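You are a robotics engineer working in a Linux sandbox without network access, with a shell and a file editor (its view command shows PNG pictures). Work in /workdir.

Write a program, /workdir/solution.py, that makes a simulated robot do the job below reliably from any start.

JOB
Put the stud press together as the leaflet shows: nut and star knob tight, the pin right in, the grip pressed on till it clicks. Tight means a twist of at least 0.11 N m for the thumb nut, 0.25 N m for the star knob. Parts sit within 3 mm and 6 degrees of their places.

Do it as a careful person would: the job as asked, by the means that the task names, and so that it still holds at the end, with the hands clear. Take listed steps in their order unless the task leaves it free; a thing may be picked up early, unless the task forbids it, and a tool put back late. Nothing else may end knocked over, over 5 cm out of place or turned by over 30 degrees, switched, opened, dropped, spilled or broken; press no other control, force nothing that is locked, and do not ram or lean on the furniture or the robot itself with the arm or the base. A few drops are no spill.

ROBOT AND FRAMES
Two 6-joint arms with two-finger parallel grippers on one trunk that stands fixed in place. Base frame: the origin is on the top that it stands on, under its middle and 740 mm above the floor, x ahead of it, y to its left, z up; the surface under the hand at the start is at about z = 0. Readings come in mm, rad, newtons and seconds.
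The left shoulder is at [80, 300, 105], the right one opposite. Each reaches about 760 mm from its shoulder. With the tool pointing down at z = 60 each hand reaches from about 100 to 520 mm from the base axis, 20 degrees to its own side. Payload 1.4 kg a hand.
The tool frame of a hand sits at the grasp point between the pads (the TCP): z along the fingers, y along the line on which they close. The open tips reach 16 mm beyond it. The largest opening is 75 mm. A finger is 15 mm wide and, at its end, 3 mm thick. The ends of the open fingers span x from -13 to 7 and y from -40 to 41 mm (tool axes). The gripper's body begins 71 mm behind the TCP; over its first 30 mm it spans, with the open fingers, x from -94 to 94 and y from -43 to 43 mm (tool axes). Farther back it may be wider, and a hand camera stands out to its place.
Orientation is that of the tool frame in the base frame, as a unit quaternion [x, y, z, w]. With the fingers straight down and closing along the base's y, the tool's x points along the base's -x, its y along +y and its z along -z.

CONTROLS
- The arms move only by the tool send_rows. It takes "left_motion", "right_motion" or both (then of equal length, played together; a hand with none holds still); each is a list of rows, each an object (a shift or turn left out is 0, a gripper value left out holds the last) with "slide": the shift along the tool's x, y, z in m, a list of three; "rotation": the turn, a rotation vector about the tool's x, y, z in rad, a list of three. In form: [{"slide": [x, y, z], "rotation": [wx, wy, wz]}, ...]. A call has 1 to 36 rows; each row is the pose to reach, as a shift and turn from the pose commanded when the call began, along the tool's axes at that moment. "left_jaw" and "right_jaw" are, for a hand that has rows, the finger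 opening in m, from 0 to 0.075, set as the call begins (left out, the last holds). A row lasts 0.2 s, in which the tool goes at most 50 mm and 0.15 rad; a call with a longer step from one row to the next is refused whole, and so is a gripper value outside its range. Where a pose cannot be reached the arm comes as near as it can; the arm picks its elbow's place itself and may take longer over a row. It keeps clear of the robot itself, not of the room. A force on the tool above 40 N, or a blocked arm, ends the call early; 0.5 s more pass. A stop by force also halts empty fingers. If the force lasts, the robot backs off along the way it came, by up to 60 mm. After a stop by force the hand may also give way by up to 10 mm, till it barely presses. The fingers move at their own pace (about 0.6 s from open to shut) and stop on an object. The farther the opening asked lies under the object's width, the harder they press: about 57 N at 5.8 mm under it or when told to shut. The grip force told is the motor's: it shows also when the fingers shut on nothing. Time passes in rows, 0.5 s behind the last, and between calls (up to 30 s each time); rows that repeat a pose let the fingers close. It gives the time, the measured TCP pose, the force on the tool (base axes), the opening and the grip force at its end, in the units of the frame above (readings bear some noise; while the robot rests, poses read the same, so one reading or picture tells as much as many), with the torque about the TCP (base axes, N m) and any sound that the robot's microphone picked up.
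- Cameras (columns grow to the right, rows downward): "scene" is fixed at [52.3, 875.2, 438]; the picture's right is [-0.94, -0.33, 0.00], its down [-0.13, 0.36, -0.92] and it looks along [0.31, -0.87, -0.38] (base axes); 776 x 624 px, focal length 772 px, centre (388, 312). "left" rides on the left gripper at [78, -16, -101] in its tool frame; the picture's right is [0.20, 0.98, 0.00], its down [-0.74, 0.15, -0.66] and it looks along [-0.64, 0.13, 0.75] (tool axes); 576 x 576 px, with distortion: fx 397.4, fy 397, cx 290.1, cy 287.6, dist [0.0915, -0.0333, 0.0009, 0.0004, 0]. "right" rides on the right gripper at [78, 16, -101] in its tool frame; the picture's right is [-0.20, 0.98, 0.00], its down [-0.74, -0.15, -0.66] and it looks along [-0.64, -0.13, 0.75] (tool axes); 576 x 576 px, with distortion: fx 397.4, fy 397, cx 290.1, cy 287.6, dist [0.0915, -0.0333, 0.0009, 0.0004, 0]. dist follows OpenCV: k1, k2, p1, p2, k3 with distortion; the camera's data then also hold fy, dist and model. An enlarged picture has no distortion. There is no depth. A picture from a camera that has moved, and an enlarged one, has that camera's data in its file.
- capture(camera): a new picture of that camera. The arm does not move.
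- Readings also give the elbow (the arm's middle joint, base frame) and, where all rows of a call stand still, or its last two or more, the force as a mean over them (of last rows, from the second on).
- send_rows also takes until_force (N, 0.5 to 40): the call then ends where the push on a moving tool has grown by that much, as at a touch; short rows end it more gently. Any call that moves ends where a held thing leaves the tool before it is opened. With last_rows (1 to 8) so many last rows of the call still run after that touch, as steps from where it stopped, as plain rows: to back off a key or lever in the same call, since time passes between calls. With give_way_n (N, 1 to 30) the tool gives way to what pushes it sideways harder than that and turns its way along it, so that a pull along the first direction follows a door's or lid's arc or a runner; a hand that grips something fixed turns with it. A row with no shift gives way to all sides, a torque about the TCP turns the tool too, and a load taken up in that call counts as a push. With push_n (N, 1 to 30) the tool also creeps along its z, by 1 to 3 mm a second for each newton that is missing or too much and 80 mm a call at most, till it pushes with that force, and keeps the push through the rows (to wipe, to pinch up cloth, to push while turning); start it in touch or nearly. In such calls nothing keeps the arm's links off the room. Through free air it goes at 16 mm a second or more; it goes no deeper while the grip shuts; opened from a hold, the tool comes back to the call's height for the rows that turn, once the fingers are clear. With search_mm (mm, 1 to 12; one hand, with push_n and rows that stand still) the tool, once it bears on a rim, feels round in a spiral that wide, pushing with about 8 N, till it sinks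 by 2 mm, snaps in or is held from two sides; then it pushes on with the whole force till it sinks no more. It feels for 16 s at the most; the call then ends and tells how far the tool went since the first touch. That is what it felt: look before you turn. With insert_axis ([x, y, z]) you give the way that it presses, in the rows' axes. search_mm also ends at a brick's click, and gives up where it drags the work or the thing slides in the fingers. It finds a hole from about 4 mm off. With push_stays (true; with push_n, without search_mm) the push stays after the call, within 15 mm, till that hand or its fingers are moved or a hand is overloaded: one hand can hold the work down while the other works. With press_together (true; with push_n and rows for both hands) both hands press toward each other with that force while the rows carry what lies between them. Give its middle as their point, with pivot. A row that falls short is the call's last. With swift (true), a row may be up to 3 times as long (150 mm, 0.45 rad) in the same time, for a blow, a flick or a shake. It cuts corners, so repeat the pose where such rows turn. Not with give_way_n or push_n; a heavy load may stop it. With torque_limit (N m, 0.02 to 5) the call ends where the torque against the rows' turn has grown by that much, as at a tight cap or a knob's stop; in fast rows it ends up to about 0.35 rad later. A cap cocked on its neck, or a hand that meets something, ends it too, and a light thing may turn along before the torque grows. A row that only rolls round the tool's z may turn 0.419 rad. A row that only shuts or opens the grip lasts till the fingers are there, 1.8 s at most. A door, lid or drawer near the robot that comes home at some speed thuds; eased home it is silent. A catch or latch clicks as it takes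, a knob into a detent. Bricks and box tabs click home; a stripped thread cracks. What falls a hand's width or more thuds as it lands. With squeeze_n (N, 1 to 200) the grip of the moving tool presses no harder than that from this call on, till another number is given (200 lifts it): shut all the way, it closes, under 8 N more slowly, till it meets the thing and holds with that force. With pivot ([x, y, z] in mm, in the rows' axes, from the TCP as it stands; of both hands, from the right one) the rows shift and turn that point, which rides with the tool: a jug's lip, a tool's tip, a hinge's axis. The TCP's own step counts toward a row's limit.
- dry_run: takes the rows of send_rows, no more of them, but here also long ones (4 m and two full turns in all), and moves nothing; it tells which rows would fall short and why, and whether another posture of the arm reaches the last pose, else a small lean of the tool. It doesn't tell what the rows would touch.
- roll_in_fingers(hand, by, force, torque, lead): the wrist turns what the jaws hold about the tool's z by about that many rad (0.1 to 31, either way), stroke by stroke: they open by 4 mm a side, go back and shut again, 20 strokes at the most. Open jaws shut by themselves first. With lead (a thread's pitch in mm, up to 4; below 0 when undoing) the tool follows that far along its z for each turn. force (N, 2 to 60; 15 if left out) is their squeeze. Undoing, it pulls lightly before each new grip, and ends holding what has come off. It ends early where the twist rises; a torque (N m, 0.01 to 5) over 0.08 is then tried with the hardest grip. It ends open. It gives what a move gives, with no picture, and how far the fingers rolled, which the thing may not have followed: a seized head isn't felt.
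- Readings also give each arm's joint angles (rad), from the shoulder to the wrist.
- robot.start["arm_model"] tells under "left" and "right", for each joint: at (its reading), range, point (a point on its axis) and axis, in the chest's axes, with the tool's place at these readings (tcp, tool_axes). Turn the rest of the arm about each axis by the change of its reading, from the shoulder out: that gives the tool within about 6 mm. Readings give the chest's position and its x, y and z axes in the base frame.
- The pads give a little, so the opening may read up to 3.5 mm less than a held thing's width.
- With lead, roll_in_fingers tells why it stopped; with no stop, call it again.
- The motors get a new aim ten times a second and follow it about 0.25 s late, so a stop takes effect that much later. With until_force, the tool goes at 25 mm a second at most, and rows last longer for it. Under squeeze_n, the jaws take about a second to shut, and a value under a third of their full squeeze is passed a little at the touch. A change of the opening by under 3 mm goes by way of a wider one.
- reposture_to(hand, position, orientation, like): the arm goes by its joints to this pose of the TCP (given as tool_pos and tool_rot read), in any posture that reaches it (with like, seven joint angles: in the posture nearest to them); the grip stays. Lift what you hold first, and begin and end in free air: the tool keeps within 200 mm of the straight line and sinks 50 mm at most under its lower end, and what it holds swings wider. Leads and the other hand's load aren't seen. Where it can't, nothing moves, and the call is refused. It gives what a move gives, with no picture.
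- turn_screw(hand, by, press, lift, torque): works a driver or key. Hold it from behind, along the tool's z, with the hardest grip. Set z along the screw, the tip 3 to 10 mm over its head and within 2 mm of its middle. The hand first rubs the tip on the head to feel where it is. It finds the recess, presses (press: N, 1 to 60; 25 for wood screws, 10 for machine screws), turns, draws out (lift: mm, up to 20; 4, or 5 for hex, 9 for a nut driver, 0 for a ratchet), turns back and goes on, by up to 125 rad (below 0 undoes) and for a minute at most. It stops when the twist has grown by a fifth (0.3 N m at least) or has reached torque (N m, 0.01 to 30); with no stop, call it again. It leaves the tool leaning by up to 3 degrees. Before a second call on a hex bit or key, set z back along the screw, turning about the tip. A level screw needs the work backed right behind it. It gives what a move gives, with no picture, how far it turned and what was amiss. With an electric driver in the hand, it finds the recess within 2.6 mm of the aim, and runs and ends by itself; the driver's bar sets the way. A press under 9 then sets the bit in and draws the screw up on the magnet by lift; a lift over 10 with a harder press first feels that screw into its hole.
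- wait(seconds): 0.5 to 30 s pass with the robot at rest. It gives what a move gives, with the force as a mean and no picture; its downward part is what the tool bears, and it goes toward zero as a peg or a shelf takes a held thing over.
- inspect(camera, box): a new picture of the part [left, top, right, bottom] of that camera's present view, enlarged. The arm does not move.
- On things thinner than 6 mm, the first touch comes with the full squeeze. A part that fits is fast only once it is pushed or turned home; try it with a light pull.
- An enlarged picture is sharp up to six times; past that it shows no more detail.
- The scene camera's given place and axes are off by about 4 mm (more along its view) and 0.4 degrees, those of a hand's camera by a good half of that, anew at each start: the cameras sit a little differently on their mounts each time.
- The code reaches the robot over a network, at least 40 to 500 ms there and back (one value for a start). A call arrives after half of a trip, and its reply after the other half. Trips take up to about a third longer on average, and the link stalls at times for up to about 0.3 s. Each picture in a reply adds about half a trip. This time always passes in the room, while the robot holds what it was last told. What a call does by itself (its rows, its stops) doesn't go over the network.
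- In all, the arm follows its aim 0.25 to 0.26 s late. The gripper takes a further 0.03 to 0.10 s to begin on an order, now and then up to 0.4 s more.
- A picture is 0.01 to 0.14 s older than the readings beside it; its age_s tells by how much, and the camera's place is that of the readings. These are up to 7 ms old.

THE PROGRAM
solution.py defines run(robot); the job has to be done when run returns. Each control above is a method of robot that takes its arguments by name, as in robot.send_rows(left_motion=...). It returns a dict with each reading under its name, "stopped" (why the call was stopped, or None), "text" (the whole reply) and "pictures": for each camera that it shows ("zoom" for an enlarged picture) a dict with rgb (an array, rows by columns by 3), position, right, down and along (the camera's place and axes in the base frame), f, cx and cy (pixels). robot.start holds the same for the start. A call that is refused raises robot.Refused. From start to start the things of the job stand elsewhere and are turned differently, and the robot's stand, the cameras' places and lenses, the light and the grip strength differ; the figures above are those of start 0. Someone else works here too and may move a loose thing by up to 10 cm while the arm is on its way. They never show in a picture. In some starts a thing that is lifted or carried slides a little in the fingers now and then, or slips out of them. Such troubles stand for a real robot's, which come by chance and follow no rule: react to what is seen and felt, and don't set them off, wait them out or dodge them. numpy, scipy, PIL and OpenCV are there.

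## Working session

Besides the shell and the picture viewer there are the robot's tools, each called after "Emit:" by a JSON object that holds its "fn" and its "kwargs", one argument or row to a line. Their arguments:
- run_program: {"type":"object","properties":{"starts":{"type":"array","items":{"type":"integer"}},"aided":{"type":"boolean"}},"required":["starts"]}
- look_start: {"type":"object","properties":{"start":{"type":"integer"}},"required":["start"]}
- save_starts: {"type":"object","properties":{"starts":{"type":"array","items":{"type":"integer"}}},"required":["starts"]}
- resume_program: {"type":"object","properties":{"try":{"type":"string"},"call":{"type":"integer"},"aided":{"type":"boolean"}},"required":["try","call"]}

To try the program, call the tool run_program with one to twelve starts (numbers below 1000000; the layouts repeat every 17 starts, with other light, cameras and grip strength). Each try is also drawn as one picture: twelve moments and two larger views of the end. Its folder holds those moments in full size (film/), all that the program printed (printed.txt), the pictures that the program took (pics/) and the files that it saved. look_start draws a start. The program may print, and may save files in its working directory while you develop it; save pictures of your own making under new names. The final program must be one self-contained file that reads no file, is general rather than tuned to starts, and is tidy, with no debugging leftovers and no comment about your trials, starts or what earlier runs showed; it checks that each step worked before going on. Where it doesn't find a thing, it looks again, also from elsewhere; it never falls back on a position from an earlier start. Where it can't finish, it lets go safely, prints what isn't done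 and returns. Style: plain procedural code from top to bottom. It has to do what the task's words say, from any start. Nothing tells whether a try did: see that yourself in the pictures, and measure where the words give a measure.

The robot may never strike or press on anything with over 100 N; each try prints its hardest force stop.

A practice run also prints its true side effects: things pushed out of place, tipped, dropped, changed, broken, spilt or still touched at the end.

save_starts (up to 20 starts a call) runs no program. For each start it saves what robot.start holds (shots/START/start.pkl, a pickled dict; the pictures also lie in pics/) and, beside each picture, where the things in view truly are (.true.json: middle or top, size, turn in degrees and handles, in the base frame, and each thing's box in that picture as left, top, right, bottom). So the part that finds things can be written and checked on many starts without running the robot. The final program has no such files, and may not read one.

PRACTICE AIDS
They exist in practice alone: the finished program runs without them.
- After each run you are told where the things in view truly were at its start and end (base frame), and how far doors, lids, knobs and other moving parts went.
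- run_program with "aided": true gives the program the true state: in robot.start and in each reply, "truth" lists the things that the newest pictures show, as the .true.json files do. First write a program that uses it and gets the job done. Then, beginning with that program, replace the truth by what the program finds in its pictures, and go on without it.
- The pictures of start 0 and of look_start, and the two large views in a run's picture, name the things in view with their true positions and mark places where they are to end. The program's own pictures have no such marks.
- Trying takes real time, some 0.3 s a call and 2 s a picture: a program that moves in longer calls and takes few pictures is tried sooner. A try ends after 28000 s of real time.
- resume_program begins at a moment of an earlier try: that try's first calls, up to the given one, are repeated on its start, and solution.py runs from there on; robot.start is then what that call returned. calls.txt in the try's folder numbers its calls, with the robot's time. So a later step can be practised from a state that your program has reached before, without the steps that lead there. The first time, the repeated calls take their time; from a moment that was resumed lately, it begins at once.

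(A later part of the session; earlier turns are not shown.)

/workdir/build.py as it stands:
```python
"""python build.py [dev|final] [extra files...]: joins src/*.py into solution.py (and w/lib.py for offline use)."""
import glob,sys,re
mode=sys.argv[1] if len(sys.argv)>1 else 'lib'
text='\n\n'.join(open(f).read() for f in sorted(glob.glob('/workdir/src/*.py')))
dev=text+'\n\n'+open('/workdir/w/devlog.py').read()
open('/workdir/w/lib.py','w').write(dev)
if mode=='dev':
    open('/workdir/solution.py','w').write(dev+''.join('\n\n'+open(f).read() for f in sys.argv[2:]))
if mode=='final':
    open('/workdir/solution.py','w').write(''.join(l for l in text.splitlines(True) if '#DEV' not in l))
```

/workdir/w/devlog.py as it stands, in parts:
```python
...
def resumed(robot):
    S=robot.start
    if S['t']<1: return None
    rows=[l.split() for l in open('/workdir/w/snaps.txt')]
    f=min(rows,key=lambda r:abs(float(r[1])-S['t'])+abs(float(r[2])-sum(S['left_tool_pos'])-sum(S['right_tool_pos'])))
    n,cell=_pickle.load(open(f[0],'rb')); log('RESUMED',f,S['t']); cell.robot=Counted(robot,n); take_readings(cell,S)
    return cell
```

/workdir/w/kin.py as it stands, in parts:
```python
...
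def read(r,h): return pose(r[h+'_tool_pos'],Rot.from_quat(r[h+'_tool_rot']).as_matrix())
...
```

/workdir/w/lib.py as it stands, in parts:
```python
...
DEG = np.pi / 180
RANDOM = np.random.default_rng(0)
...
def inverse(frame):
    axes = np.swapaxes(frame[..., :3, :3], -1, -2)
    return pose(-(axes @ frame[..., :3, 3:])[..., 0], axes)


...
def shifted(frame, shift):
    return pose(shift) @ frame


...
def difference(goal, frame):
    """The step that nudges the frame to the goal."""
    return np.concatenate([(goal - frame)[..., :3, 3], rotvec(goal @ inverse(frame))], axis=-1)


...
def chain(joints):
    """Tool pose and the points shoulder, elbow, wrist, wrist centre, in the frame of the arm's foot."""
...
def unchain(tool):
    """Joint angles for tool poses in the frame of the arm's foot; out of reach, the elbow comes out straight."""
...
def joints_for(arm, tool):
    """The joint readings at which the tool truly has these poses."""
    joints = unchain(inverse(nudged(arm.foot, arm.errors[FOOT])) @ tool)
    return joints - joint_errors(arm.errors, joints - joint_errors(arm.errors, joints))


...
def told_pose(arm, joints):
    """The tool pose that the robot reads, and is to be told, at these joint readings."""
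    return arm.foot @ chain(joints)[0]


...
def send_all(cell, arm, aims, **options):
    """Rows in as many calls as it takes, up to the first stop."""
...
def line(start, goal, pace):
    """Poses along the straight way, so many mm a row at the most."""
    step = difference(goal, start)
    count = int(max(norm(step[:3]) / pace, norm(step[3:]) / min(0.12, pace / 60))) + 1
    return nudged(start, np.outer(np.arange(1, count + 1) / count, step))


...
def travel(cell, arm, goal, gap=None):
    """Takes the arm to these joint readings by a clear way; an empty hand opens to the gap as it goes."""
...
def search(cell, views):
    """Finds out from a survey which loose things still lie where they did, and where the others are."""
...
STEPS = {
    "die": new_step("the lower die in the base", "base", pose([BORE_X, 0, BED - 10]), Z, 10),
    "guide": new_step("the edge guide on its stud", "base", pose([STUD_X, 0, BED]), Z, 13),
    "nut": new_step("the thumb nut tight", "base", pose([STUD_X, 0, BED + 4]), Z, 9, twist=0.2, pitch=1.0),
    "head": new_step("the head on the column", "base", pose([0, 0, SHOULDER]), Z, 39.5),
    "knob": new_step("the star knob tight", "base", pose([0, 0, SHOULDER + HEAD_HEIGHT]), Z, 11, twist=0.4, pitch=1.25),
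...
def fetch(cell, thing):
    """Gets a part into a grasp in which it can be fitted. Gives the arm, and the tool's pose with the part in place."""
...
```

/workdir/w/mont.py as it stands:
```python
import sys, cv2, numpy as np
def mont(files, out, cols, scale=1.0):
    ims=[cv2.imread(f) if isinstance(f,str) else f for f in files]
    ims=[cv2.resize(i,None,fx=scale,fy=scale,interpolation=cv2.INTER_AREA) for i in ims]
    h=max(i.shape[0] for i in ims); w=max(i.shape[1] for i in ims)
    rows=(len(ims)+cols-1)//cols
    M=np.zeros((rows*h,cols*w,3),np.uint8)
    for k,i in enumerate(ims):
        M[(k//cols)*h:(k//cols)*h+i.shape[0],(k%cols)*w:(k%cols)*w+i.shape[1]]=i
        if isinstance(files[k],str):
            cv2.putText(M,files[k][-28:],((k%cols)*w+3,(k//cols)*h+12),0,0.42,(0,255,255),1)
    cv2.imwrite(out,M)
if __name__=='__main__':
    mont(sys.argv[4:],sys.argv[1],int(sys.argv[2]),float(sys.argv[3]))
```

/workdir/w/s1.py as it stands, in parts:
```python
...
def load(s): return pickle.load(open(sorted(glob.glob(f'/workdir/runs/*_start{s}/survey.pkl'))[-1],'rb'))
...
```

View /workdir/runs/007_start0/film.png

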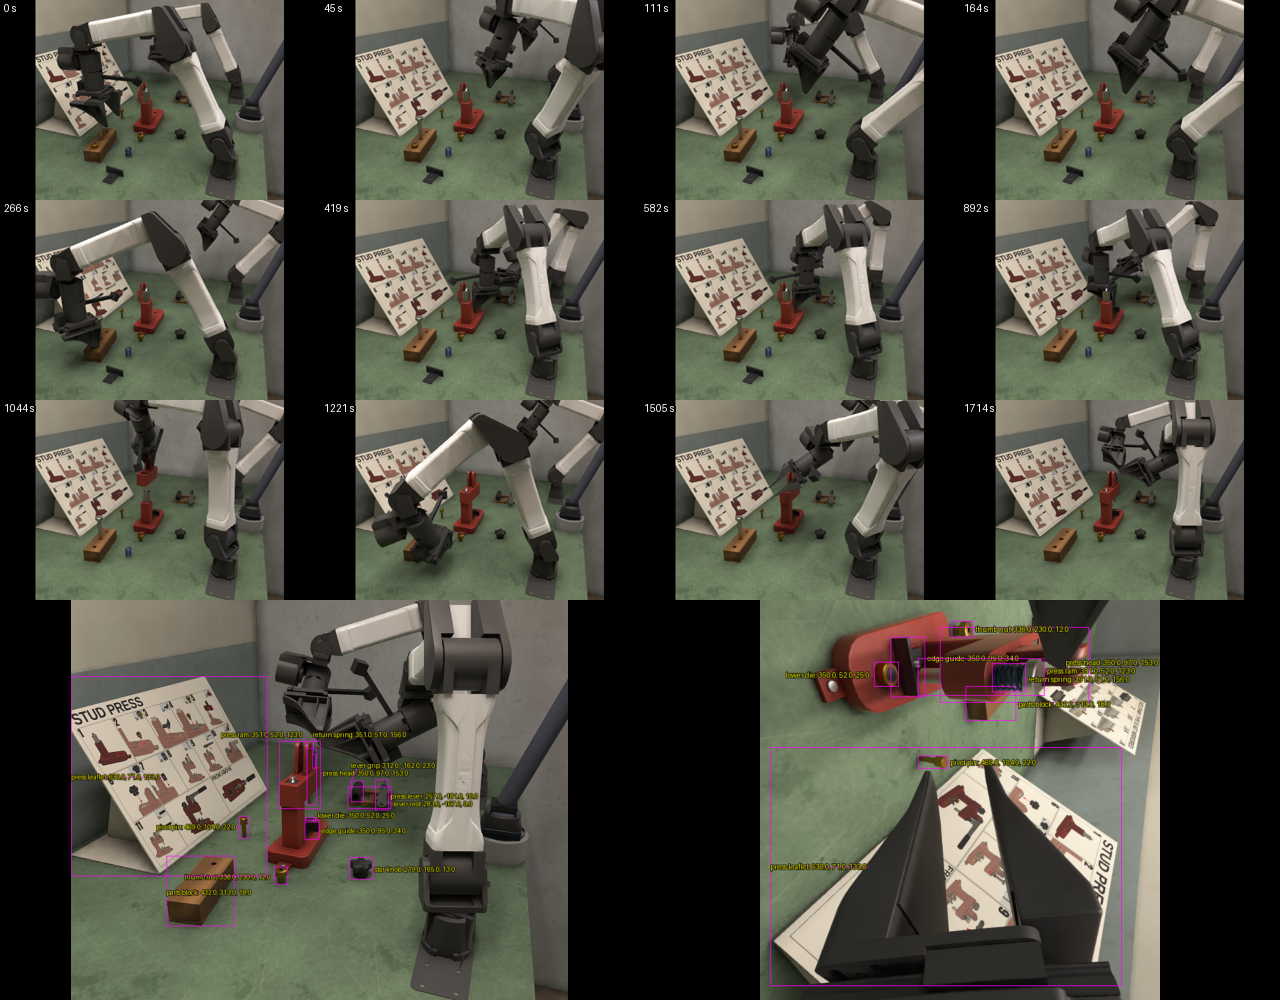

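```bash
cd /workdir/runs/007_start0 && ls *.jpg | head -12 | tr '\n' ' '; awk -F'[][]' '$2>=201 && $2<=228' log.txt | grep settle | cut -c1-190; sed -n '/^# 112 /,/^# 114 /p' replies.txt; python3 ../../w/mont.py ../../w/m.png 1 0.8 001_close_base.jpg 007_grasp_die.jpg
```

```text
001_close_base.jpg 002_close_die.jpg 003_hover_die.jpg 004_grasp_die.jpg 005_grasp_die.jpg 006_grasp_die.jpg 007_grasp_die.jpg 008_grasp_die.jpg 009_grasp_die.jpg 010_grasp_die.jpg 011_grasp_die.jpg 012_grasp_die.jpg [202]     settle [-0.47 -0.3  -2.35] [ 0.37  0.35 -0.12] [-0.08  0.57 -0.27  0.22  0.02  0.05] [-0.12 -0.16 -0.07  0.07 -0.07  0.02]
[203]     settle [ 0.25 -0.44 -0.26] [-0.02  0.02  0.24] [-0.01  0.15 -0.15  0.    0.03 -0.24] [-0.18  0.3  -0.29  0.24 -0.05  0.07]
[204]     settle [ 0.27 -0.05  0.43] [ 0.01 -0.09 -0.  ] [-0.01 -0.02 -0.05  0.02 -0.07 -0.01] [-0.19  0.42 -0.41  0.25 -0.03 -0.13]
[205]     settle [ 0.14 -0.15  0.34] [-0.02  0.03 -0.01] [ 0.02  0.03 -0.12  0.1   0.04  0.04] [-0.19  0.4  -0.45  0.26 -0.09 -0.14]
[206]     settle [-0.14  0.18  0.34] [-0.02  0.02  0.01] [ 0.02 -0.06  0.01  0.06  0.03  0.01] [-0.18  0.42 -0.55  0.34 -0.06 -0.11]
[206]     settle [-0.3   0.34  0.34] [-0.03  0.02 -0.07] [ 0.02 -0.13  0.09  0.03  0.04  0.09] [-0.16  0.37 -0.54  0.39 -0.03 -0.1 ]
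[207]     settle [ 0.24 -0.01  0.3 ] [-0.11 -0.11 -0.03] [ 0.02 -0.14  0.13 -0.15 -0.02  0.05] [-0.15  0.27 -0.47  0.42 -0.   -0.03]
[208]     settle [ 0.24 -0.01  0.3 ] [-0.11 -0.11 -0.03] [ 0.02 -0.14  0.13 -0.15 -0.02  0.05] [-0.13  0.16 -0.36  0.3  -0.02  0.01]
[212]     settle [-0.28  0.39  1.79] [-0.13 -0.32 -0.09] [-0.07 -0.51  0.33 -0.14 -0.15  0.02] [-0.11  0.05 -0.26  0.18 -0.03  0.06]
[213]     settle [ 0.45 -0.27  0.78] [-0.13 -0.32 -0.11] [-0.05 -0.25  0.21 -0.27 -0.15  0.05] [-0.17 -0.36  0.01  0.07 -0.15  0.07]
[213]     settle [ 0.53 -0.23 -0.62] [ 0.14 -0.03  0.26] [-0.03  0.27 -0.22  0.04 -0.12 -0.29] [-0.21 -0.56  0.17 -0.15 -0.27  0.11]
[214]     settle [ 0.39 -0.07 -0.52] [ 0.14 -0.03  0.27] [-0.03  0.22 -0.18  0.04 -0.12 -0.3 ] [-0.23 -0.34 -0.01 -0.12 -0.37 -0.12]
[215]     settle [ 0.12 -0.49 -1.43] [-0.03  0.18 -0.2 ] [ 0.05  0.22 -0.   -0.12  0.16  0.25] [-0.26 -0.16 -0.15 -0.08 -0.46 -0.37]
[216]     settle [ 0.12 -0.5  -0.73] [-0.03  0.18 -0.2 ] [ 0.05  0.19 -0.12  0.03  0.16  0.25] [-0.22  0.02 -0.15 -0.17 -0.34 -0.16]
[217]     settle [-0.08 -0.21 -0.33] [-0.03  0.18 -0.2 ] [ 0.06  0.1  -0.09  0.09  0.16  0.26] [-0.18  0.17 -0.25 -0.15 -0.21  0.04]
[217]     settle [-0.09  0.74  0.06] [-0.08 -0.08  0.28] [ 0.06 -0.2   0.27 -0.18 -0.01 -0.23] [-0.14  0.24 -0.32 -0.07 -0.09  0.25]
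[220]     settle [-0.32  0.44  0.36] [-0.16 -0.13  0.27] [ 0.   -0.29  0.33 -0.25  0.   -0.27] [-0.09  0.08 -0.1  -0.22 -0.09  0.07]
[221]     settle [-0.06 -0.26  1.67] [-0.11  0.13 -0.2 ] [ 0.07 -0.07 -0.31  0.39  0.17  0.26] [-0.09 -0.15  0.17 -0.42 -0.09 -0.15]
[222]     settle [1.02 0.43 1.77] [ 0.09 -0.18 -0.  ] [ 0.07 -0.05 -0.3   0.3  -0.2   0.07] [-0.04 -0.21 -0.08 -0.1   0.05  0.06]
[223]     settle [0.7  0.54 0.58] [ 0.09 -0.19  0.01] [ 0.03 -0.06 -0.01  0.02 -0.2   0.02] [ 0.01 -0.25 -0.32  0.14 -0.11  0.11]
[224]     settle [0.32 0.15 0.36] [-0.05 -0.1  -0.1 ] [ 0.03 -0.11  0.08 -0.08 -0.04  0.14] [ 0.04 -0.3  -0.33  0.15 -0.28  0.13]
[224]     settle [0.32 0.15 0.36] [-0.05 -0.1  -0.1 ] [ 0.03 -0.11  0.08 -0.08 -0.04  0.14] [ 0.07 -0.39 -0.26  0.09 -0.31  0.24]
[225]     settle [-0.17  0.38 -0.01] [-0.07 -0.    0.34] [ 0.03 -0.09  0.12 -0.08  0.05 -0.31] [ 0.1  -0.48 -0.2   0.03 -0.35  0.34]
[226]     settle [-0.12  0.23 -0.02] [-0.07  0.    0.1 ] [ 0.03 -0.09  0.12 -0.08  0.05 -0.07] [ 0.12 -0.55 -0.1  -0.03 -0.31  0.1 ]
# 112 inspect {'camera': 'right', 'box': [242, 106, 338, 202]} 
6.03 times; it has an f, cx and cy of its own
# 113 send_rows {'left_motion': 5} 
t: 303.4
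left_tool_pos: [349.0, 37.2, 65.7]
left_tool_rot: [0.969, 0.245, 0.006, 0.035]
left_ft_force: [-0.6, 0.3, 0.3]
left_mean force: [0.39, -0.77, 0.7]
left_torque: [0.04, 0.0, -0.01]
left_finger_gap: 18.5
left_grip_force: 56.8
left_joint angles: [0.838, 0.365, 0.0, 1.628, 1.08, 1.55, -1.806]
left_elbow: [136.2, 214.8, 352.1]
right_tool_pos: [318.6, -78.9, 110.1]
right_tool_rot: [0.783, -0.156, 0.041, -0.601]
right_ft_force: [-0.2, -0.1, 0.8]
right_mean force: [0.46, -0.16, 0.42]
right_torque: [0.01, -0.01, -0.04]
right_finger_gap: 3.8
right_grip_force: 0.2
right_joint angles: [0.426, -0.342, 0.0, 2.85, -0.513, 0.737, -1.765]
right_elbow: [-3.1, -327.8, 353.9]
left joints allow a turn about the tool's z of: [0.175, -4.014]
chest position: [0.1, -0.0, 105.0]
chest axes: [[1.0, 0.0, 0.0], [0.0, 1.0, 0.0], [0.0, 0.0, 1.0]]
# 114 send_rows {'left_motion': 3} 
```

View /workdir/w/m.png

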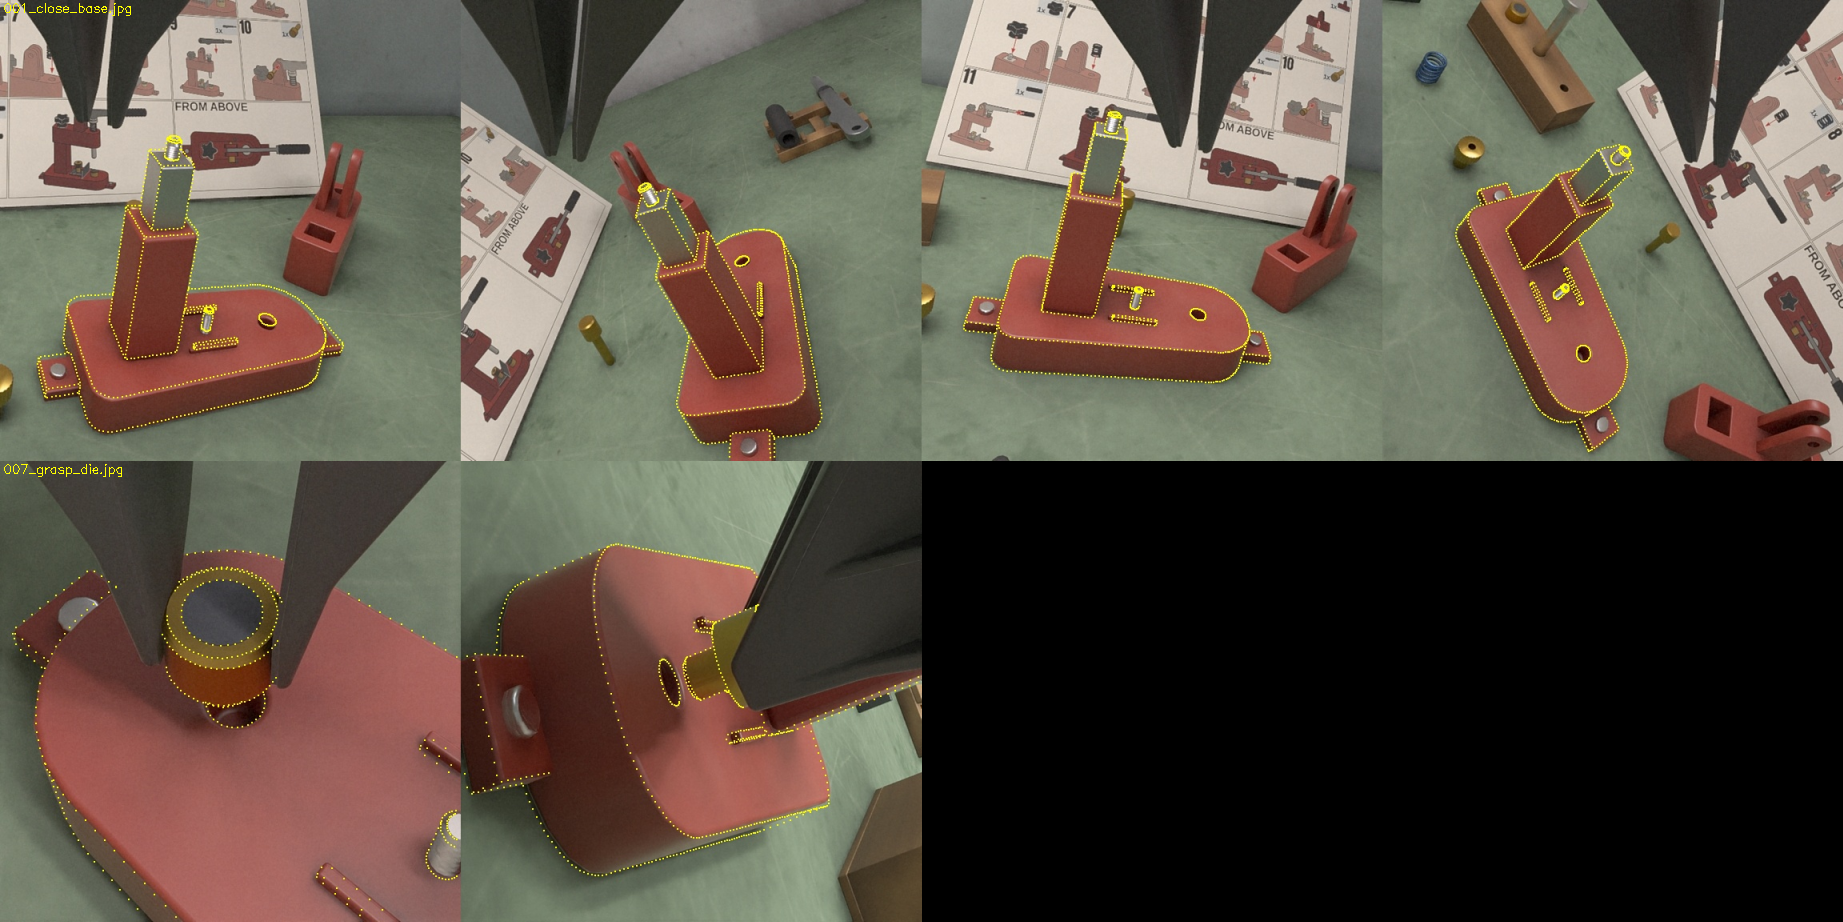

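```bash
cd /workdir/runs/007_start0 && awk -F'[][]' '$2>=504' log.txt | grep -v -e settle -e ' pic ' -e anchor -e 'grasp .* 2 match' -e 'feed [0-9.]* [234]' | cut -c1-130 | awk '!/feed/{print;n=0;next} {n++; if(n<=4||n%8==0)print}' | head -120; grep -e TROUBLE -e plan -e seated ../007_start7/log.txt | cut -c1-120 | head -20
```

```text
[504]    feed 0.41 1 [-0.72  0.4   0.41 -0.06  0.04  0.07] [ 0.03 -0.16 -0.11] 18.50
[507]   seated die match 0.88 [-0.09  0.35  0.38] [  0.2    0.28  -0.09   0.37   0.08 -14.58]
[507] SNAP before guide call 386 t 778.00 cpu 76.95
[520]  close guide 2 match 0.91 [-0.85 -0.41  0.58  0.    0.01 -0.09] [323.01 422.06   0.3 ]
[520]  plan guide 1.93 pick_up left 0
[524]   hover guide left match 0.80 295.99 [ 0.48  0.03 -0.    0.    0.   -0.01]
[527]   shut 3.00 of 4 56.60 [ 0.53  0.37 -0.12  0.37 -0.09  0.02]
[531]   grasp guide 1 match 0.89 0 [-0.15 -0.54  1.    0.05  0.12 -0.07] gap 3.00
[531]  plan guide 1.01 None left 0
[532] SNAP held guide call 406 t 831.60 cpu 79.87
[578]    feed 14.39 0 [ 1.16 -0.04 14.4  -0.22 -0.24  0.1 ] [ 1.25 -0.86  0.32] 3.00
[579]    feed 12.81 0 [ 2.02 -0.46 12.81 -0.34 -0.46  0.1 ] [-0.13 -0.59  0.03] 3.00
[580]    feed 11.52 0 [ 2.32 -0.35 11.52 -0.34 -0.46  0.1 ] [ 0.2  -0.61  0.88] 3.00
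[581]    feed 11.42 1 [ 2.37 -0.38 11.42 -0.34 -0.46  0.11] [ 1.24 -1.05  2.33] 3.00
[618]    feed 7.25 0 [ 0.47 -0.5   7.25 -0.16 -0.49 -0.05] [ 0.92 -0.54  0.  ] 3.00
[632]   seated guide match 0.88 [-0.26  0.65  0.43] [ 0.2  -0.62 -0.26 -0.04 -0.42  0.1 ]
[632] SNAP before head call 491 t 989.70 cpu 87.27
[639]  close head 2 match 0.80 [-0.45 -0.    0.33 -0.01 -0.06  0.15] [403.91 -41.77   0.57]
[639]  plan head 0.68 pick_up left 0
[644]   hover head left match 0.69 603.67 [-0.84  0.2  -0.03  0.01  0.    0.34]
[647]   shut 25.00 of 24.60 56.50 [ 0.23 -0.04  0.66 -0.08 -0.26 -0.13]
[656]   grasp head 1 match 0.73 0 [ 0.83 -0.64  1.36  0.02  0.15 -0.  ] gap 25.00
[656]  plan head 0.50 None left 0
[657] SNAP held head call 513 t 1037.90 cpu 88.97
[707]    feed 40.71 0 [ 1.28  0.37 40.71 -0.02  0.05  0.11] [ 1.65 -0.16 -2.26] 25.00
[709]    feed 40.40 1 [ 1.67  0.2  40.4  -0.39 -0.82  0.18] [ 1.46 -0.17 -0.71] 25.00
[739]    feed 39.69 0 [ 0.02  0.13 39.69  0.08  0.04 -0.02] [ 1.13 -0.53 -3.63] 25.00
[741]    feed 38.27 0 [-0.54  0.01 38.27 -0.1  -0.14  0.04] [ 1.43  0.01 -1.33] 25.00
[749]    feed 23.84 0 [-0.72  0.09 23.84 -0.02  0.15  0.09] [ 1.37 -0.37 -3.44] 25.00
[765]   seated head match 0.78 [1.61 0.53 1.65] [-0.11  0.53  1.6   1.59  0.04  0.44]
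[766] SNAP before spring call 591 t 1179.60 cpu 93.24
[776]  close spring 2 match 0.70 [ -0.5   -0.77 -26.32 179.87  -6.81   0.  ] [324.49 311.86  -0.71]
[777]  plan spring 2.67 pick_up left 0
[781]   hover spring left match 0.90 103.51 [-0.    0.68 -0.   -0.    0.    0.01]
[784]   shut 17.20 of 18.40 56.80 [ 0.28 -0.79 -0.3  -0.4  -0.07  0.32]
[789]   grasp spring 1 match 0.81 0 [-1.74 -0.2   0.23  0.   -1.63 -0.  ] gap 17.20
[789]  plan spring 1.52 None left 0
[790] SNAP held spring call 610 t 1226.00 cpu 96.04
[860]    feed 2.15 0 [ 0.05 -0.35  2.15 -0.05  0.35 -0.  ] [ 0.03 -0.05  0.31] 17.20
[861]    feed 0.62 0 [ 0.26 -0.36  0.61 -0.29  0.17  0.07] [ 0.03 -0.97  2.56] 17.20
[862]    feed 0.62 1 [ 0.26 -0.36  0.61 -0.29  0.17  0.07] [ 0.19 -0.91  2.03] 17.20
[865]   seated spring match 0.69 [-0.49  2.9   0.1 ] [   1.84   -2.23   -0.54   -0.11    4.   -164.93]
[865] TROUBLE the spring does not sit right
[866] SNAP before spring call 664 t 1324.10 cpu 109.85
[873]  close spring 2 match 0.74 [-0.09 -0.05 -1.25 -0.    0.   -7.6 ] [338.31  43.9  142.64]
[874]  plan spring 1.36 pick_up right 0
[880]   hover spring right match 0.77 101.39 [-1.23 -1.3  -0.   -0.   -0.   -0.7 ]
[883]   shut 17.40 of 18.40 57.40 [ 0.35 -0.1  -1.63 -0.07 -0.08 -0.2 ]
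[886]   grasp spring 1 match 0.55 0 [-1.83  0.05  0.34 -0.   -2.94  0.  ] gap 17.40
[886]  plan spring 0.28 None right 0
[887] SNAP held spring call 684 t 1370.50 cpu 112.43
[933]    feed 3.34 0 [-0.35 -0.31  3.34  0.17 -0.15 -0.25] [-0.65 -0.57  0.06] 17.40
[934]    feed 3.33 1 [-0.15 -0.15  3.32  0.24 -0.23 -0.26] [1.35 1.94 3.15] 17.40
[958]    feed 2.13 1 [ 0.78  0.37  2.14  0.25 -0.22  0.13] [2.09 1.46 2.82] 17.40
[968]   seated spring match 0.66 [-0.91  2.87  1.25] [   1.91    2.16   -0.86    0.99    5.36 -165.05]
[968] TROUBLE the spring does not sit right
[968] SNAP before ram call 757 t 1494.70 cpu 116.68
[978]  close ram 2 match 0.73 [ 0.35 -0.23  0.33  0.01 -0.03 -8.84] [418.96 308.78   4.44]
[978]  plan ram 2.94 pick_up left 0
[982]   hover ram left match 0.83 166.70 [ 0.19  0.32  0.   -0.    0.    0.07]
[985]   shut 21.80 of 22.80 56.70 [ 0.85  0.36  0.95  0.03 -0.31 -0.06]
[990]   grasp ram 1 match 0.79 0 [-2.53 -0.36 -0.67  0.   -0.9  -0.01] gap 21.80
[990]  plan ram 2.30 None left 0
[991] SNAP held ram call 777 t 1543.70 cpu 118.95
[1030]    feed 101.06 0 [  0.25  -2.32 101.03   0.09  -0.21   0.04] [-0.04 -0.92 -0.69] 21.80
[1031]    feed 99.43 0 [ 2.   -4.15 99.36 -0.74 -0.92 -0.1 ] [ 0.03 -1.9   0.78] 21.80
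[1032]    feed 99.45 1 [ 2.53 -4.34 99.37 -0.78 -1.09 -0.  ] [-0.04 -1.54  1.29] 21.80
[1035]    feed 94.29 0 [ 0.1  -1.05 94.29  0.32 -0.08  0.16] [-0.17  1.74 -2.14] 21.80
[1039]    feed 83.18 0 [ 0.78 -1.59 83.16  0.18 -0.21  0.25] [-0.04 -1.31 -0.18] 21.80
[1055]    feed 60.52 0 [ 0.24 -1.2  60.51  0.04  0.1   0.13] [-0.42 -0.35 -0.77] 21.80
[1063]    feed 41.86 0 [ 0.47 -0.2  41.87  0.05  0.04  0.25] [-0.4  -1.05 -0.5 ] 21.80
[1072]    feed 27.75 1 [ 0.5   0.1  27.76 -0.15  0.01  0.2 ] [-0.38 -0.09 -0.5 ] 21.80
[1084]    feed 8.37 0 [0.34 1.4  8.4  0.33 0.23 0.2 ] [-1.13  0.45  0.14] 21.80
[1093]   seated ram match 0.84 [-0.22  1.16  0.72] [  0.45   1.07  -0.19   0.69   2.46 -89.41]
[168]  plan die 3.80 pick_up left 0
[177]  plan die 1.55 None left 0
[236]   seated die match 0.94 [-0.15  0.07  0.48] [ -0.01  -0.07  -0.15   0.03   0.54 -60.04]
[247]  plan guide 3.53 pick_up right 0
[262]  plan guide 0.75 None right 0
[311]   seated guide match 0.81 [-0.43  1.23  0.61] [ 0.11  1.23 -0.42 -0.16  0.31  0.5 ]
[330] TROUBLE the left arm has no clear way
[347] TROUBLE the left arm has no clear way
[359]  plan spring 1.05 pick_up right 0
[372]  plan spring 0.00 None right 0
[418]   seated spring match 0.73 [-1.23  1.79  1.7 ] [-0.23 -1.78 -1.23  1.46 -0.88 14.72]
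[418] TROUBLE the spring does not sit right
[428]  plan spring 1.08 pick_up right 0
[440]  plan spring 0.01 None right 0
[469]   seated spring match 0.71 [-2.58  4.59  0.34] [ 1.18 -4.44 -2.58  0.33 -0.07  0.  ]
[469] TROUBLE the spring does not sit right
[479]  plan ram 0.80 pick_up left 0
[491]  plan ram 0.74 None left 0
[721] TROUBLE the ram would not go in
[722]  plan ram 1.08 None left 0
```

```bash
cd /workdir && cat > w/exp1.py <<'E'
def run(robot):
    cell=resumed(robot); arm=next(a for a in cell.arms.values() if a.holds); thing=arm.holds
    arm,tool=fetch(cell,thing); hover=shifted(tool,Z*(STEPS[thing.name].depth+45))
    q0=joints_for(arm,hover); travel(cell,arm,q0); out=[]
    def go(qs,tag):
        c0=unchain(inverse(arm.foot)@arm.aim); m0=arm.motors
        send_all(cell,arm,list(told_pose(arm,np.array([*qs,qs[-1],qs[-1]]))))
        out.append((tag,c0,m0,qs[-1],arm.motors))
    q=q0
    for k in range(70):
        n=RANDOM.choice([1,3,8]); q1=q+RANDOM.normal(size=6)*DEG*RANDOM.choice([.3,1.2]); q1+=(q0-q1)*.15*(abs(q0-q1)>1.5*DEG)
        go(np.linspace(q,q1,n+1)[1:],f'ramp{n}'); q=q1
    for tag,amp,n,hold in (('d1',.8,16,1),('d2',.8,12,2),('d3',.5,30,1),('d4',1.5,30,1)):
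        for k in range(8):
            q1=q0+RANDOM.normal(size=6)*DEG*.6
            go([q1+DEG*amp*(1-i/n)*(-1)**i*np.array([.5,.7,-1,1,1,1]) for i in range(n+1) for _ in range(hold)],tag)
    for tag,amp,n in (('a1',1.,2),('a2',1.,6),('a3',2.,5),('a4',1.,1)):
        for k in range(8):
            q1=q0+RANDOM.normal(size=6)*DEG*.6; b=q1-DEG*amp*np.array([.5,1,-1,1,1,1])
            go([b,b,*np.linspace(b,q1,n+1)],tag)
    _pickle.dump(out,open('id.pkl','wb'))
E
python3 build.py dev w/exp1.py
```

```text
(no output)
```

Emit:
{"fn": "resume_program", "kwargs": {
  "try": "007_start0",
  "call": 105
}}

```text
start 0: the program ran to its end; ended at 734 s after 137 calls; force stops 0; side effects: press die is still touched; picture: runs/008_start0/film.png
truly, at the start (base frame, mm): lower die middle [425.0, 359.0, 37.0], turned -81.0 degrees; edge guide middle [337.0, 425.0, 10.0], turned -94.0 degrees; press head middle [447.0, -68.0, 48.0], turned -49.0 degrees; return spring middle [338.0, 317.0, 13.0], turned -55.0 degrees; press ram middle [432.0, 314.0, 58.0], turned -81.0 degrees; press lever middle [257.0, -181.0, 16.0], turned 9.0 degrees; pivot pin middle [469.0, 104.0, 22.0], turned -27.0 degrees; thumb nut middle [336.0, 230.0, 12.0], turned 84.0 degrees; star knob middle [219.0, 165.0, 13.0], turned 68.0 degrees; lever grip middle [312.0, -162.0, 23.0], turned 9.0 degrees; parts block middle [432.0, 314.0, 18.0], turned -81.0 degrees; lever rest middle [283.0, -167.0, 9.0], turned -81.0 degrees; press leaflet middle [630.0, 71.0, 133.0], turned -91.0 degrees
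truly, at the end (base frame, mm): lower die middle [350.0, 47.0, 75.0], turned 65.0 degrees; edge guide middle [337.0, 425.0, 10.0], turned -94.0 degrees; press head middle [447.0, -68.0, 48.0], turned -49.0 degrees; return spring middle [338.0, 317.0, 13.0], turned -55.0 degrees; press ram middle [433.0, 314.0, 58.0], turned -82.0 degrees; press lever middle [257.0, -181.0, 16.0], turned 9.0 degrees; pivot pin middle [469.0, 104.0, 22.0], turned -27.0 degrees; thumb nut middle [336.0, 230.0, 12.0], turned 84.0 degrees; star knob middle [219.0, 165.0, 13.0], turned 68.0 degrees; lever grip middle [312.0, -162.0, 23.0], turned 9.0 degrees; lever rest middle [283.0, -167.0, 9.0], turned -81.0 degrees; press leaflet middle [630.0, 71.0, 133.0], turned -91.0 degrees; parts block middle [433.0, 314.0, 18.0], turned -82.0 degrees
```

```bash
cd /workdir; ls runs | tail -2; cat > w/id.py <<'E'
from lib import *
import pickle,glob
o=pickle.load(open(sorted(glob.glob('/workdir/runs/*/id.pkl'))[-1],'rb'))
tag=np.array([r[0] for r in o]); c0,m0,c1,m1=[np.array([r[k] for r in o])/DEG for k in (1,2,3,4)]
e=c1-m1
for t in dict.fromkeys(tag):
    k=tag==t; d=(chain(c1[k]*DEG)[0]-chain(m1[k]*DEG)[0])[:,:3,3]; print(t,e[k].mean(0),e[k].std(0),d.std(0))
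im=np.full((600,1500,3),255,np.uint8)
for j in range(6):
    ox,oy=250+500*(j%3),150+300*(j//3); cv2.line(im,(ox-240,oy),(ox+240,oy),(200,200,200)); cv2.line(im,(ox,oy-140),(ox,oy+140),(200,200,200))
    for g in (-.5,.5): cv2.line(im,(ox-240,int(oy-200*g)),(ox+240,int(oy-200*g)),(230,230,230))
    for t,col in (('ramp1',(255,0,0)),('ramp3',(0,160,0)),('ramp8',(0,0,255))):
        for a,b in zip((c1-m0)[tag==t,j],e[tag==t,j]): cv2.circle(im,(int(ox+np.clip(a*100,-240,240)),int(oy-b*200)),3,col,-1)
cv2.imwrite('m.png',im)
E
cd w; python3 id.py
```

```text
007_start7
008_start0
ramp1 [ 0.03 -0.01 -0.12  0.01 -0.06  0.01] [0.12 0.22 0.23 0.21 0.15 0.15] [0.56 0.8  1.94]
ramp3 [-0.   -0.16 -0.05 -0.07 -0.11  0.  ] [0.12 0.26 0.2  0.22 0.15 0.14] [0.75 0.83 1.55]
ramp8 [ 0.01 -0.1  -0.08  0.   -0.14  0.  ] [0.14 0.28 0.23 0.2  0.2  0.17] [0.66 0.68 1.34]
d1 [-0.02 -0.08 -0.   -0.17 -0.02 -0.04] [0.05 0.08 0.16 0.17 0.08 0.07] [0.37 0.26 0.36]
d2 [ 0.01 -0.08  0.06 -0.18 -0.04  0.01] [0.04 0.07 0.09 0.09 0.07 0.08] [0.31 0.26 0.39]
d3 [ 0.01 -0.11  0.08 -0.24 -0.06  0.02] [0.05 0.08 0.15 0.12 0.07 0.12] [0.18 0.37 0.31]
d4 [ 0.08 -0.05  0.   -0.2   0.    0.11] [0.06 0.08 0.1  0.11 0.07 0.07] [0.36 0.31 0.57]
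a1 [ 0.21  0.22 -0.19  0.01  0.16  0.28] [0.04 0.1  0.13 0.12 0.09 0.13] [0.28 0.25 0.38]
a2 [ 0.24  0.38 -0.36  0.11  0.2   0.26] [0.08 0.2  0.27 0.2  0.13 0.19] [0.3  0.35 0.62]
a3 [ 0.23  0.39 -0.43  0.15  0.14  0.26] [0.08 0.12 0.15 0.15 0.15 0.13] [0.29 0.28 0.44]
a4 [ 0.19  0.24 -0.17 -0.01  0.08  0.2 ] [0.06 0.15 0.22 0.17 0.11 0.13] [0.35 0.34 0.37]
```

View /workdir/w/m.png

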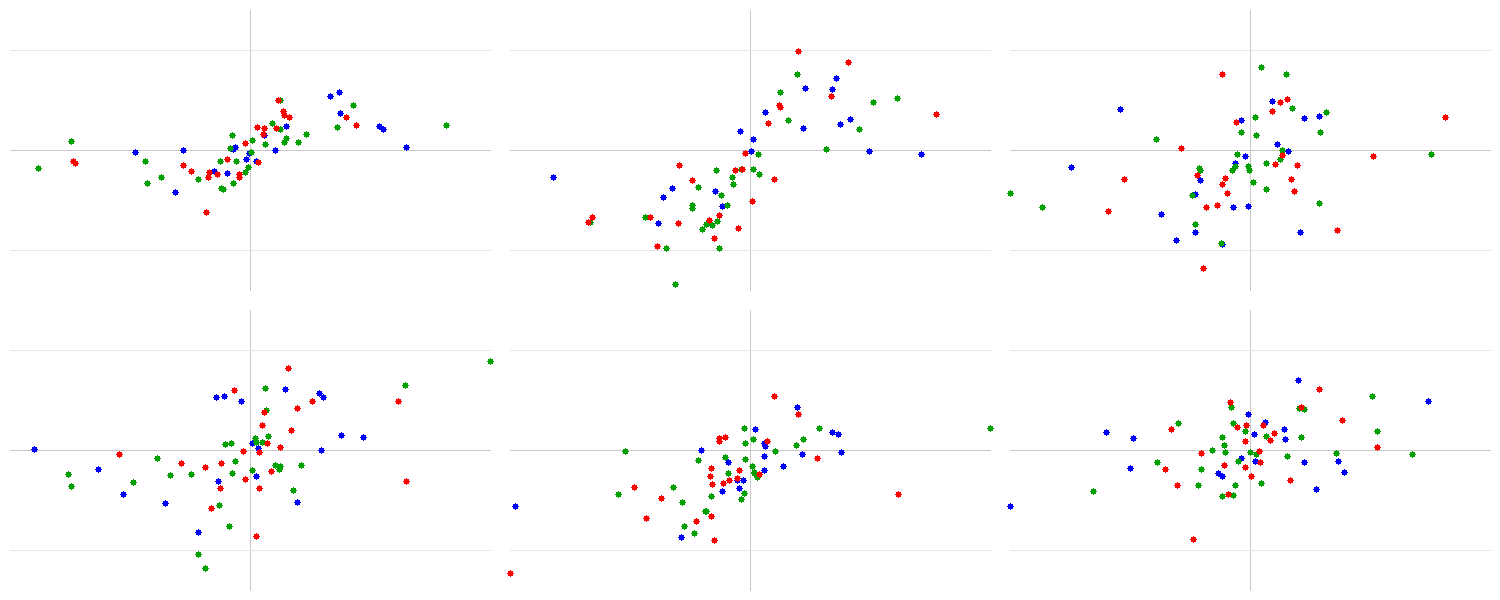

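```bash
cd /workdir/w && cat > id2.py <<'E'
from lib import *
import pickle,glob,re
o=pickle.load(open('/workdir/runs/008_start0/id.pkl','rb'))
R=open('/workdir/runs/008_start0/replies.txt').read().split('\n# ')[-len(o):]
g=lambda k:np.array([eval(re.search(k+r': (\[.*\])',r)[1]) for r in R])
F,T,Q=g('left_mean force'),g('left_torque'),g('left_joint angles')
c1,m1=[np.array([r[k] for r in o]) for k in (3,4)]
Q=Q[:,[0,1,3,4,5,6]]
for j in range(6): p=np.polyfit(m1[:,j],Q[:,j],1); s=np.sign(p[0]); print(j,p,np.std(Q[:,j]-s*m1[:,j])/DEG, np.mean(Q[:,j]-s*m1[:,j])); Q[:,j]=s*Q[:,j]-np.mean(s*Q[:,j]-m1[:,j])
tau=[]
for q,f,t in zip(m1,F,T):
    J=difference(chain(q+1e-5*np.eye(6))[0],chain(q)[0])*1e5; tau.append(J@np.r_[f/1000,t])
tau=np.array(tau); e=c1-Q
for j in range(6): print(j,np.polyfit(e[:,j],-tau[:,j],1),np.corrcoef(e[:,j],tau[:,j])[0,1])
tag=np.array([r[0] for r in o])
for t in dict.fromkeys(tag):
    k=tag==t; d=(chain(c1[k])[0]-chain(Q[k])[0])[:,:3,3]; print(t,e[k].mean(0)/DEG,e[k].std(0)/DEG,d.std(0))
print((chain(Q)[0]-chain(m1)[0])[:,:3,3].std(0))
E
python3 id2.py
```

```text
0 [-1.  0.] 0.0404072534515247 -0.00016197875747826876
1 [0.99 0.01] 0.0641457714169853 0.0004626528339861761
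2 [0.99 0.25] 0.08662553443091561 0.23988494673015706
3 [ 1.   -0.24] 0.07982458440422084 -0.24020527091758365
4 [-1.    1.57] 0.061861553656581865 1.5706423492132546
5 [-1.  0.] 0.06405594570961891 -0.0002527512577701606
0 [19.02 -0.02] -0.40304225807927074
1 [ 2.89 -0.2 ] -0.0822338786111935
2 [13.66 -0.22] -0.15217651492929452
3 [12.87 -0.09] -0.17475231100572156
4 [-2.51 -0.03] 0.13961196692973088
5 [3.32 0.01] -0.20347956028896436
ramp1 [ 0.02 -0.01 -0.12  0.03 -0.07  0.01] [0.14 0.24 0.2  0.18 0.13 0.17] [0.69 0.79 2.02]
ramp3 [-0.   -0.16 -0.06 -0.05 -0.09  0.01] [0.12 0.24 0.21 0.22 0.13 0.13] [0.73 0.87 1.56]
ramp8 [ 0.01 -0.1  -0.08 -0.01 -0.15 -0.01] [0.14 0.26 0.21 0.19 0.2  0.16] [0.71 0.77 1.35]
d1 [-0.01 -0.09 -0.03 -0.15 -0.01 -0.08] [0.04 0.04 0.11 0.11 0.09 0.09] [0.4  0.27 0.46]
d2 [ 0.02 -0.07  0.09 -0.19 -0.05  0.01] [0.04 0.07 0.08 0.1  0.06 0.11] [0.34 0.27 0.34]
d3 [-0.   -0.1   0.08 -0.22 -0.06  0.06] [0.05 0.1  0.18 0.11 0.09 0.15] [0.34 0.43 0.47]
d4 [ 0.06 -0.05  0.02 -0.19 -0.01  0.1 ] [0.04 0.08 0.13 0.13 0.1  0.09] [0.32 0.42 0.72]
a1 [ 0.19  0.21 -0.16 -0.    0.11  0.23] [0.06 0.11 0.16 0.17 0.09 0.17] [0.27 0.36 0.37]
a2 [ 0.24  0.36 -0.34  0.12  0.19  0.29] [0.1  0.16 0.21 0.18 0.12 0.18] [0.42 0.51 0.63]
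a3 [ 0.26  0.35 -0.4   0.08  0.18  0.26] [0.07 0.12 0.16 0.17 0.14 0.14] [0.38 0.31 0.43]
a4 [ 0.19  0.26 -0.2   0.    0.08  0.22] [0.07 0.12 0.17 0.13 0.09 0.11] [0.37 0.5  0.3 ]
[0.24 0.25 0.31]
```

```bash
cd /workdir/runs/007_start0 && ls *spring*.jpg ../007_start7/*seated_spring.jpg | tr '\n' ' '; python3 ../../w/mont.py ../../w/m.png 2 0.8 $(ls *grasp_spring.jpg | sed -n 4p) $(ls *seated_spring.jpg | head -1) $(ls *close_spring.jpg | head -1) $(ls ../007_start7/*seated_spring.jpg | tail -1)
```

```text
../007_start7/022_seated_spring.jpg ../007_start7/028_seated_spring.jpg 051_close_spring.jpg 052_hover_spring.jpg 053_grasp_spring.jpg 054_grasp_spring.jpg 055_grasp_spring.jpg 056_grasp_spring.jpg 057_grasp_spring.jpg 058_seated_spring.jpg 059_close_spring.jpg 060_hover_spring.jpg 061_grasp_spring.jpg 062_grasp_spring.jpg 063_grasp_spring.jpg 064_grasp_spring.jpg 065_grasp_spring.jpg 066_grasp_spring.jpg 067_grasp_spring.jpg 068_seated_spring.jpg 
```

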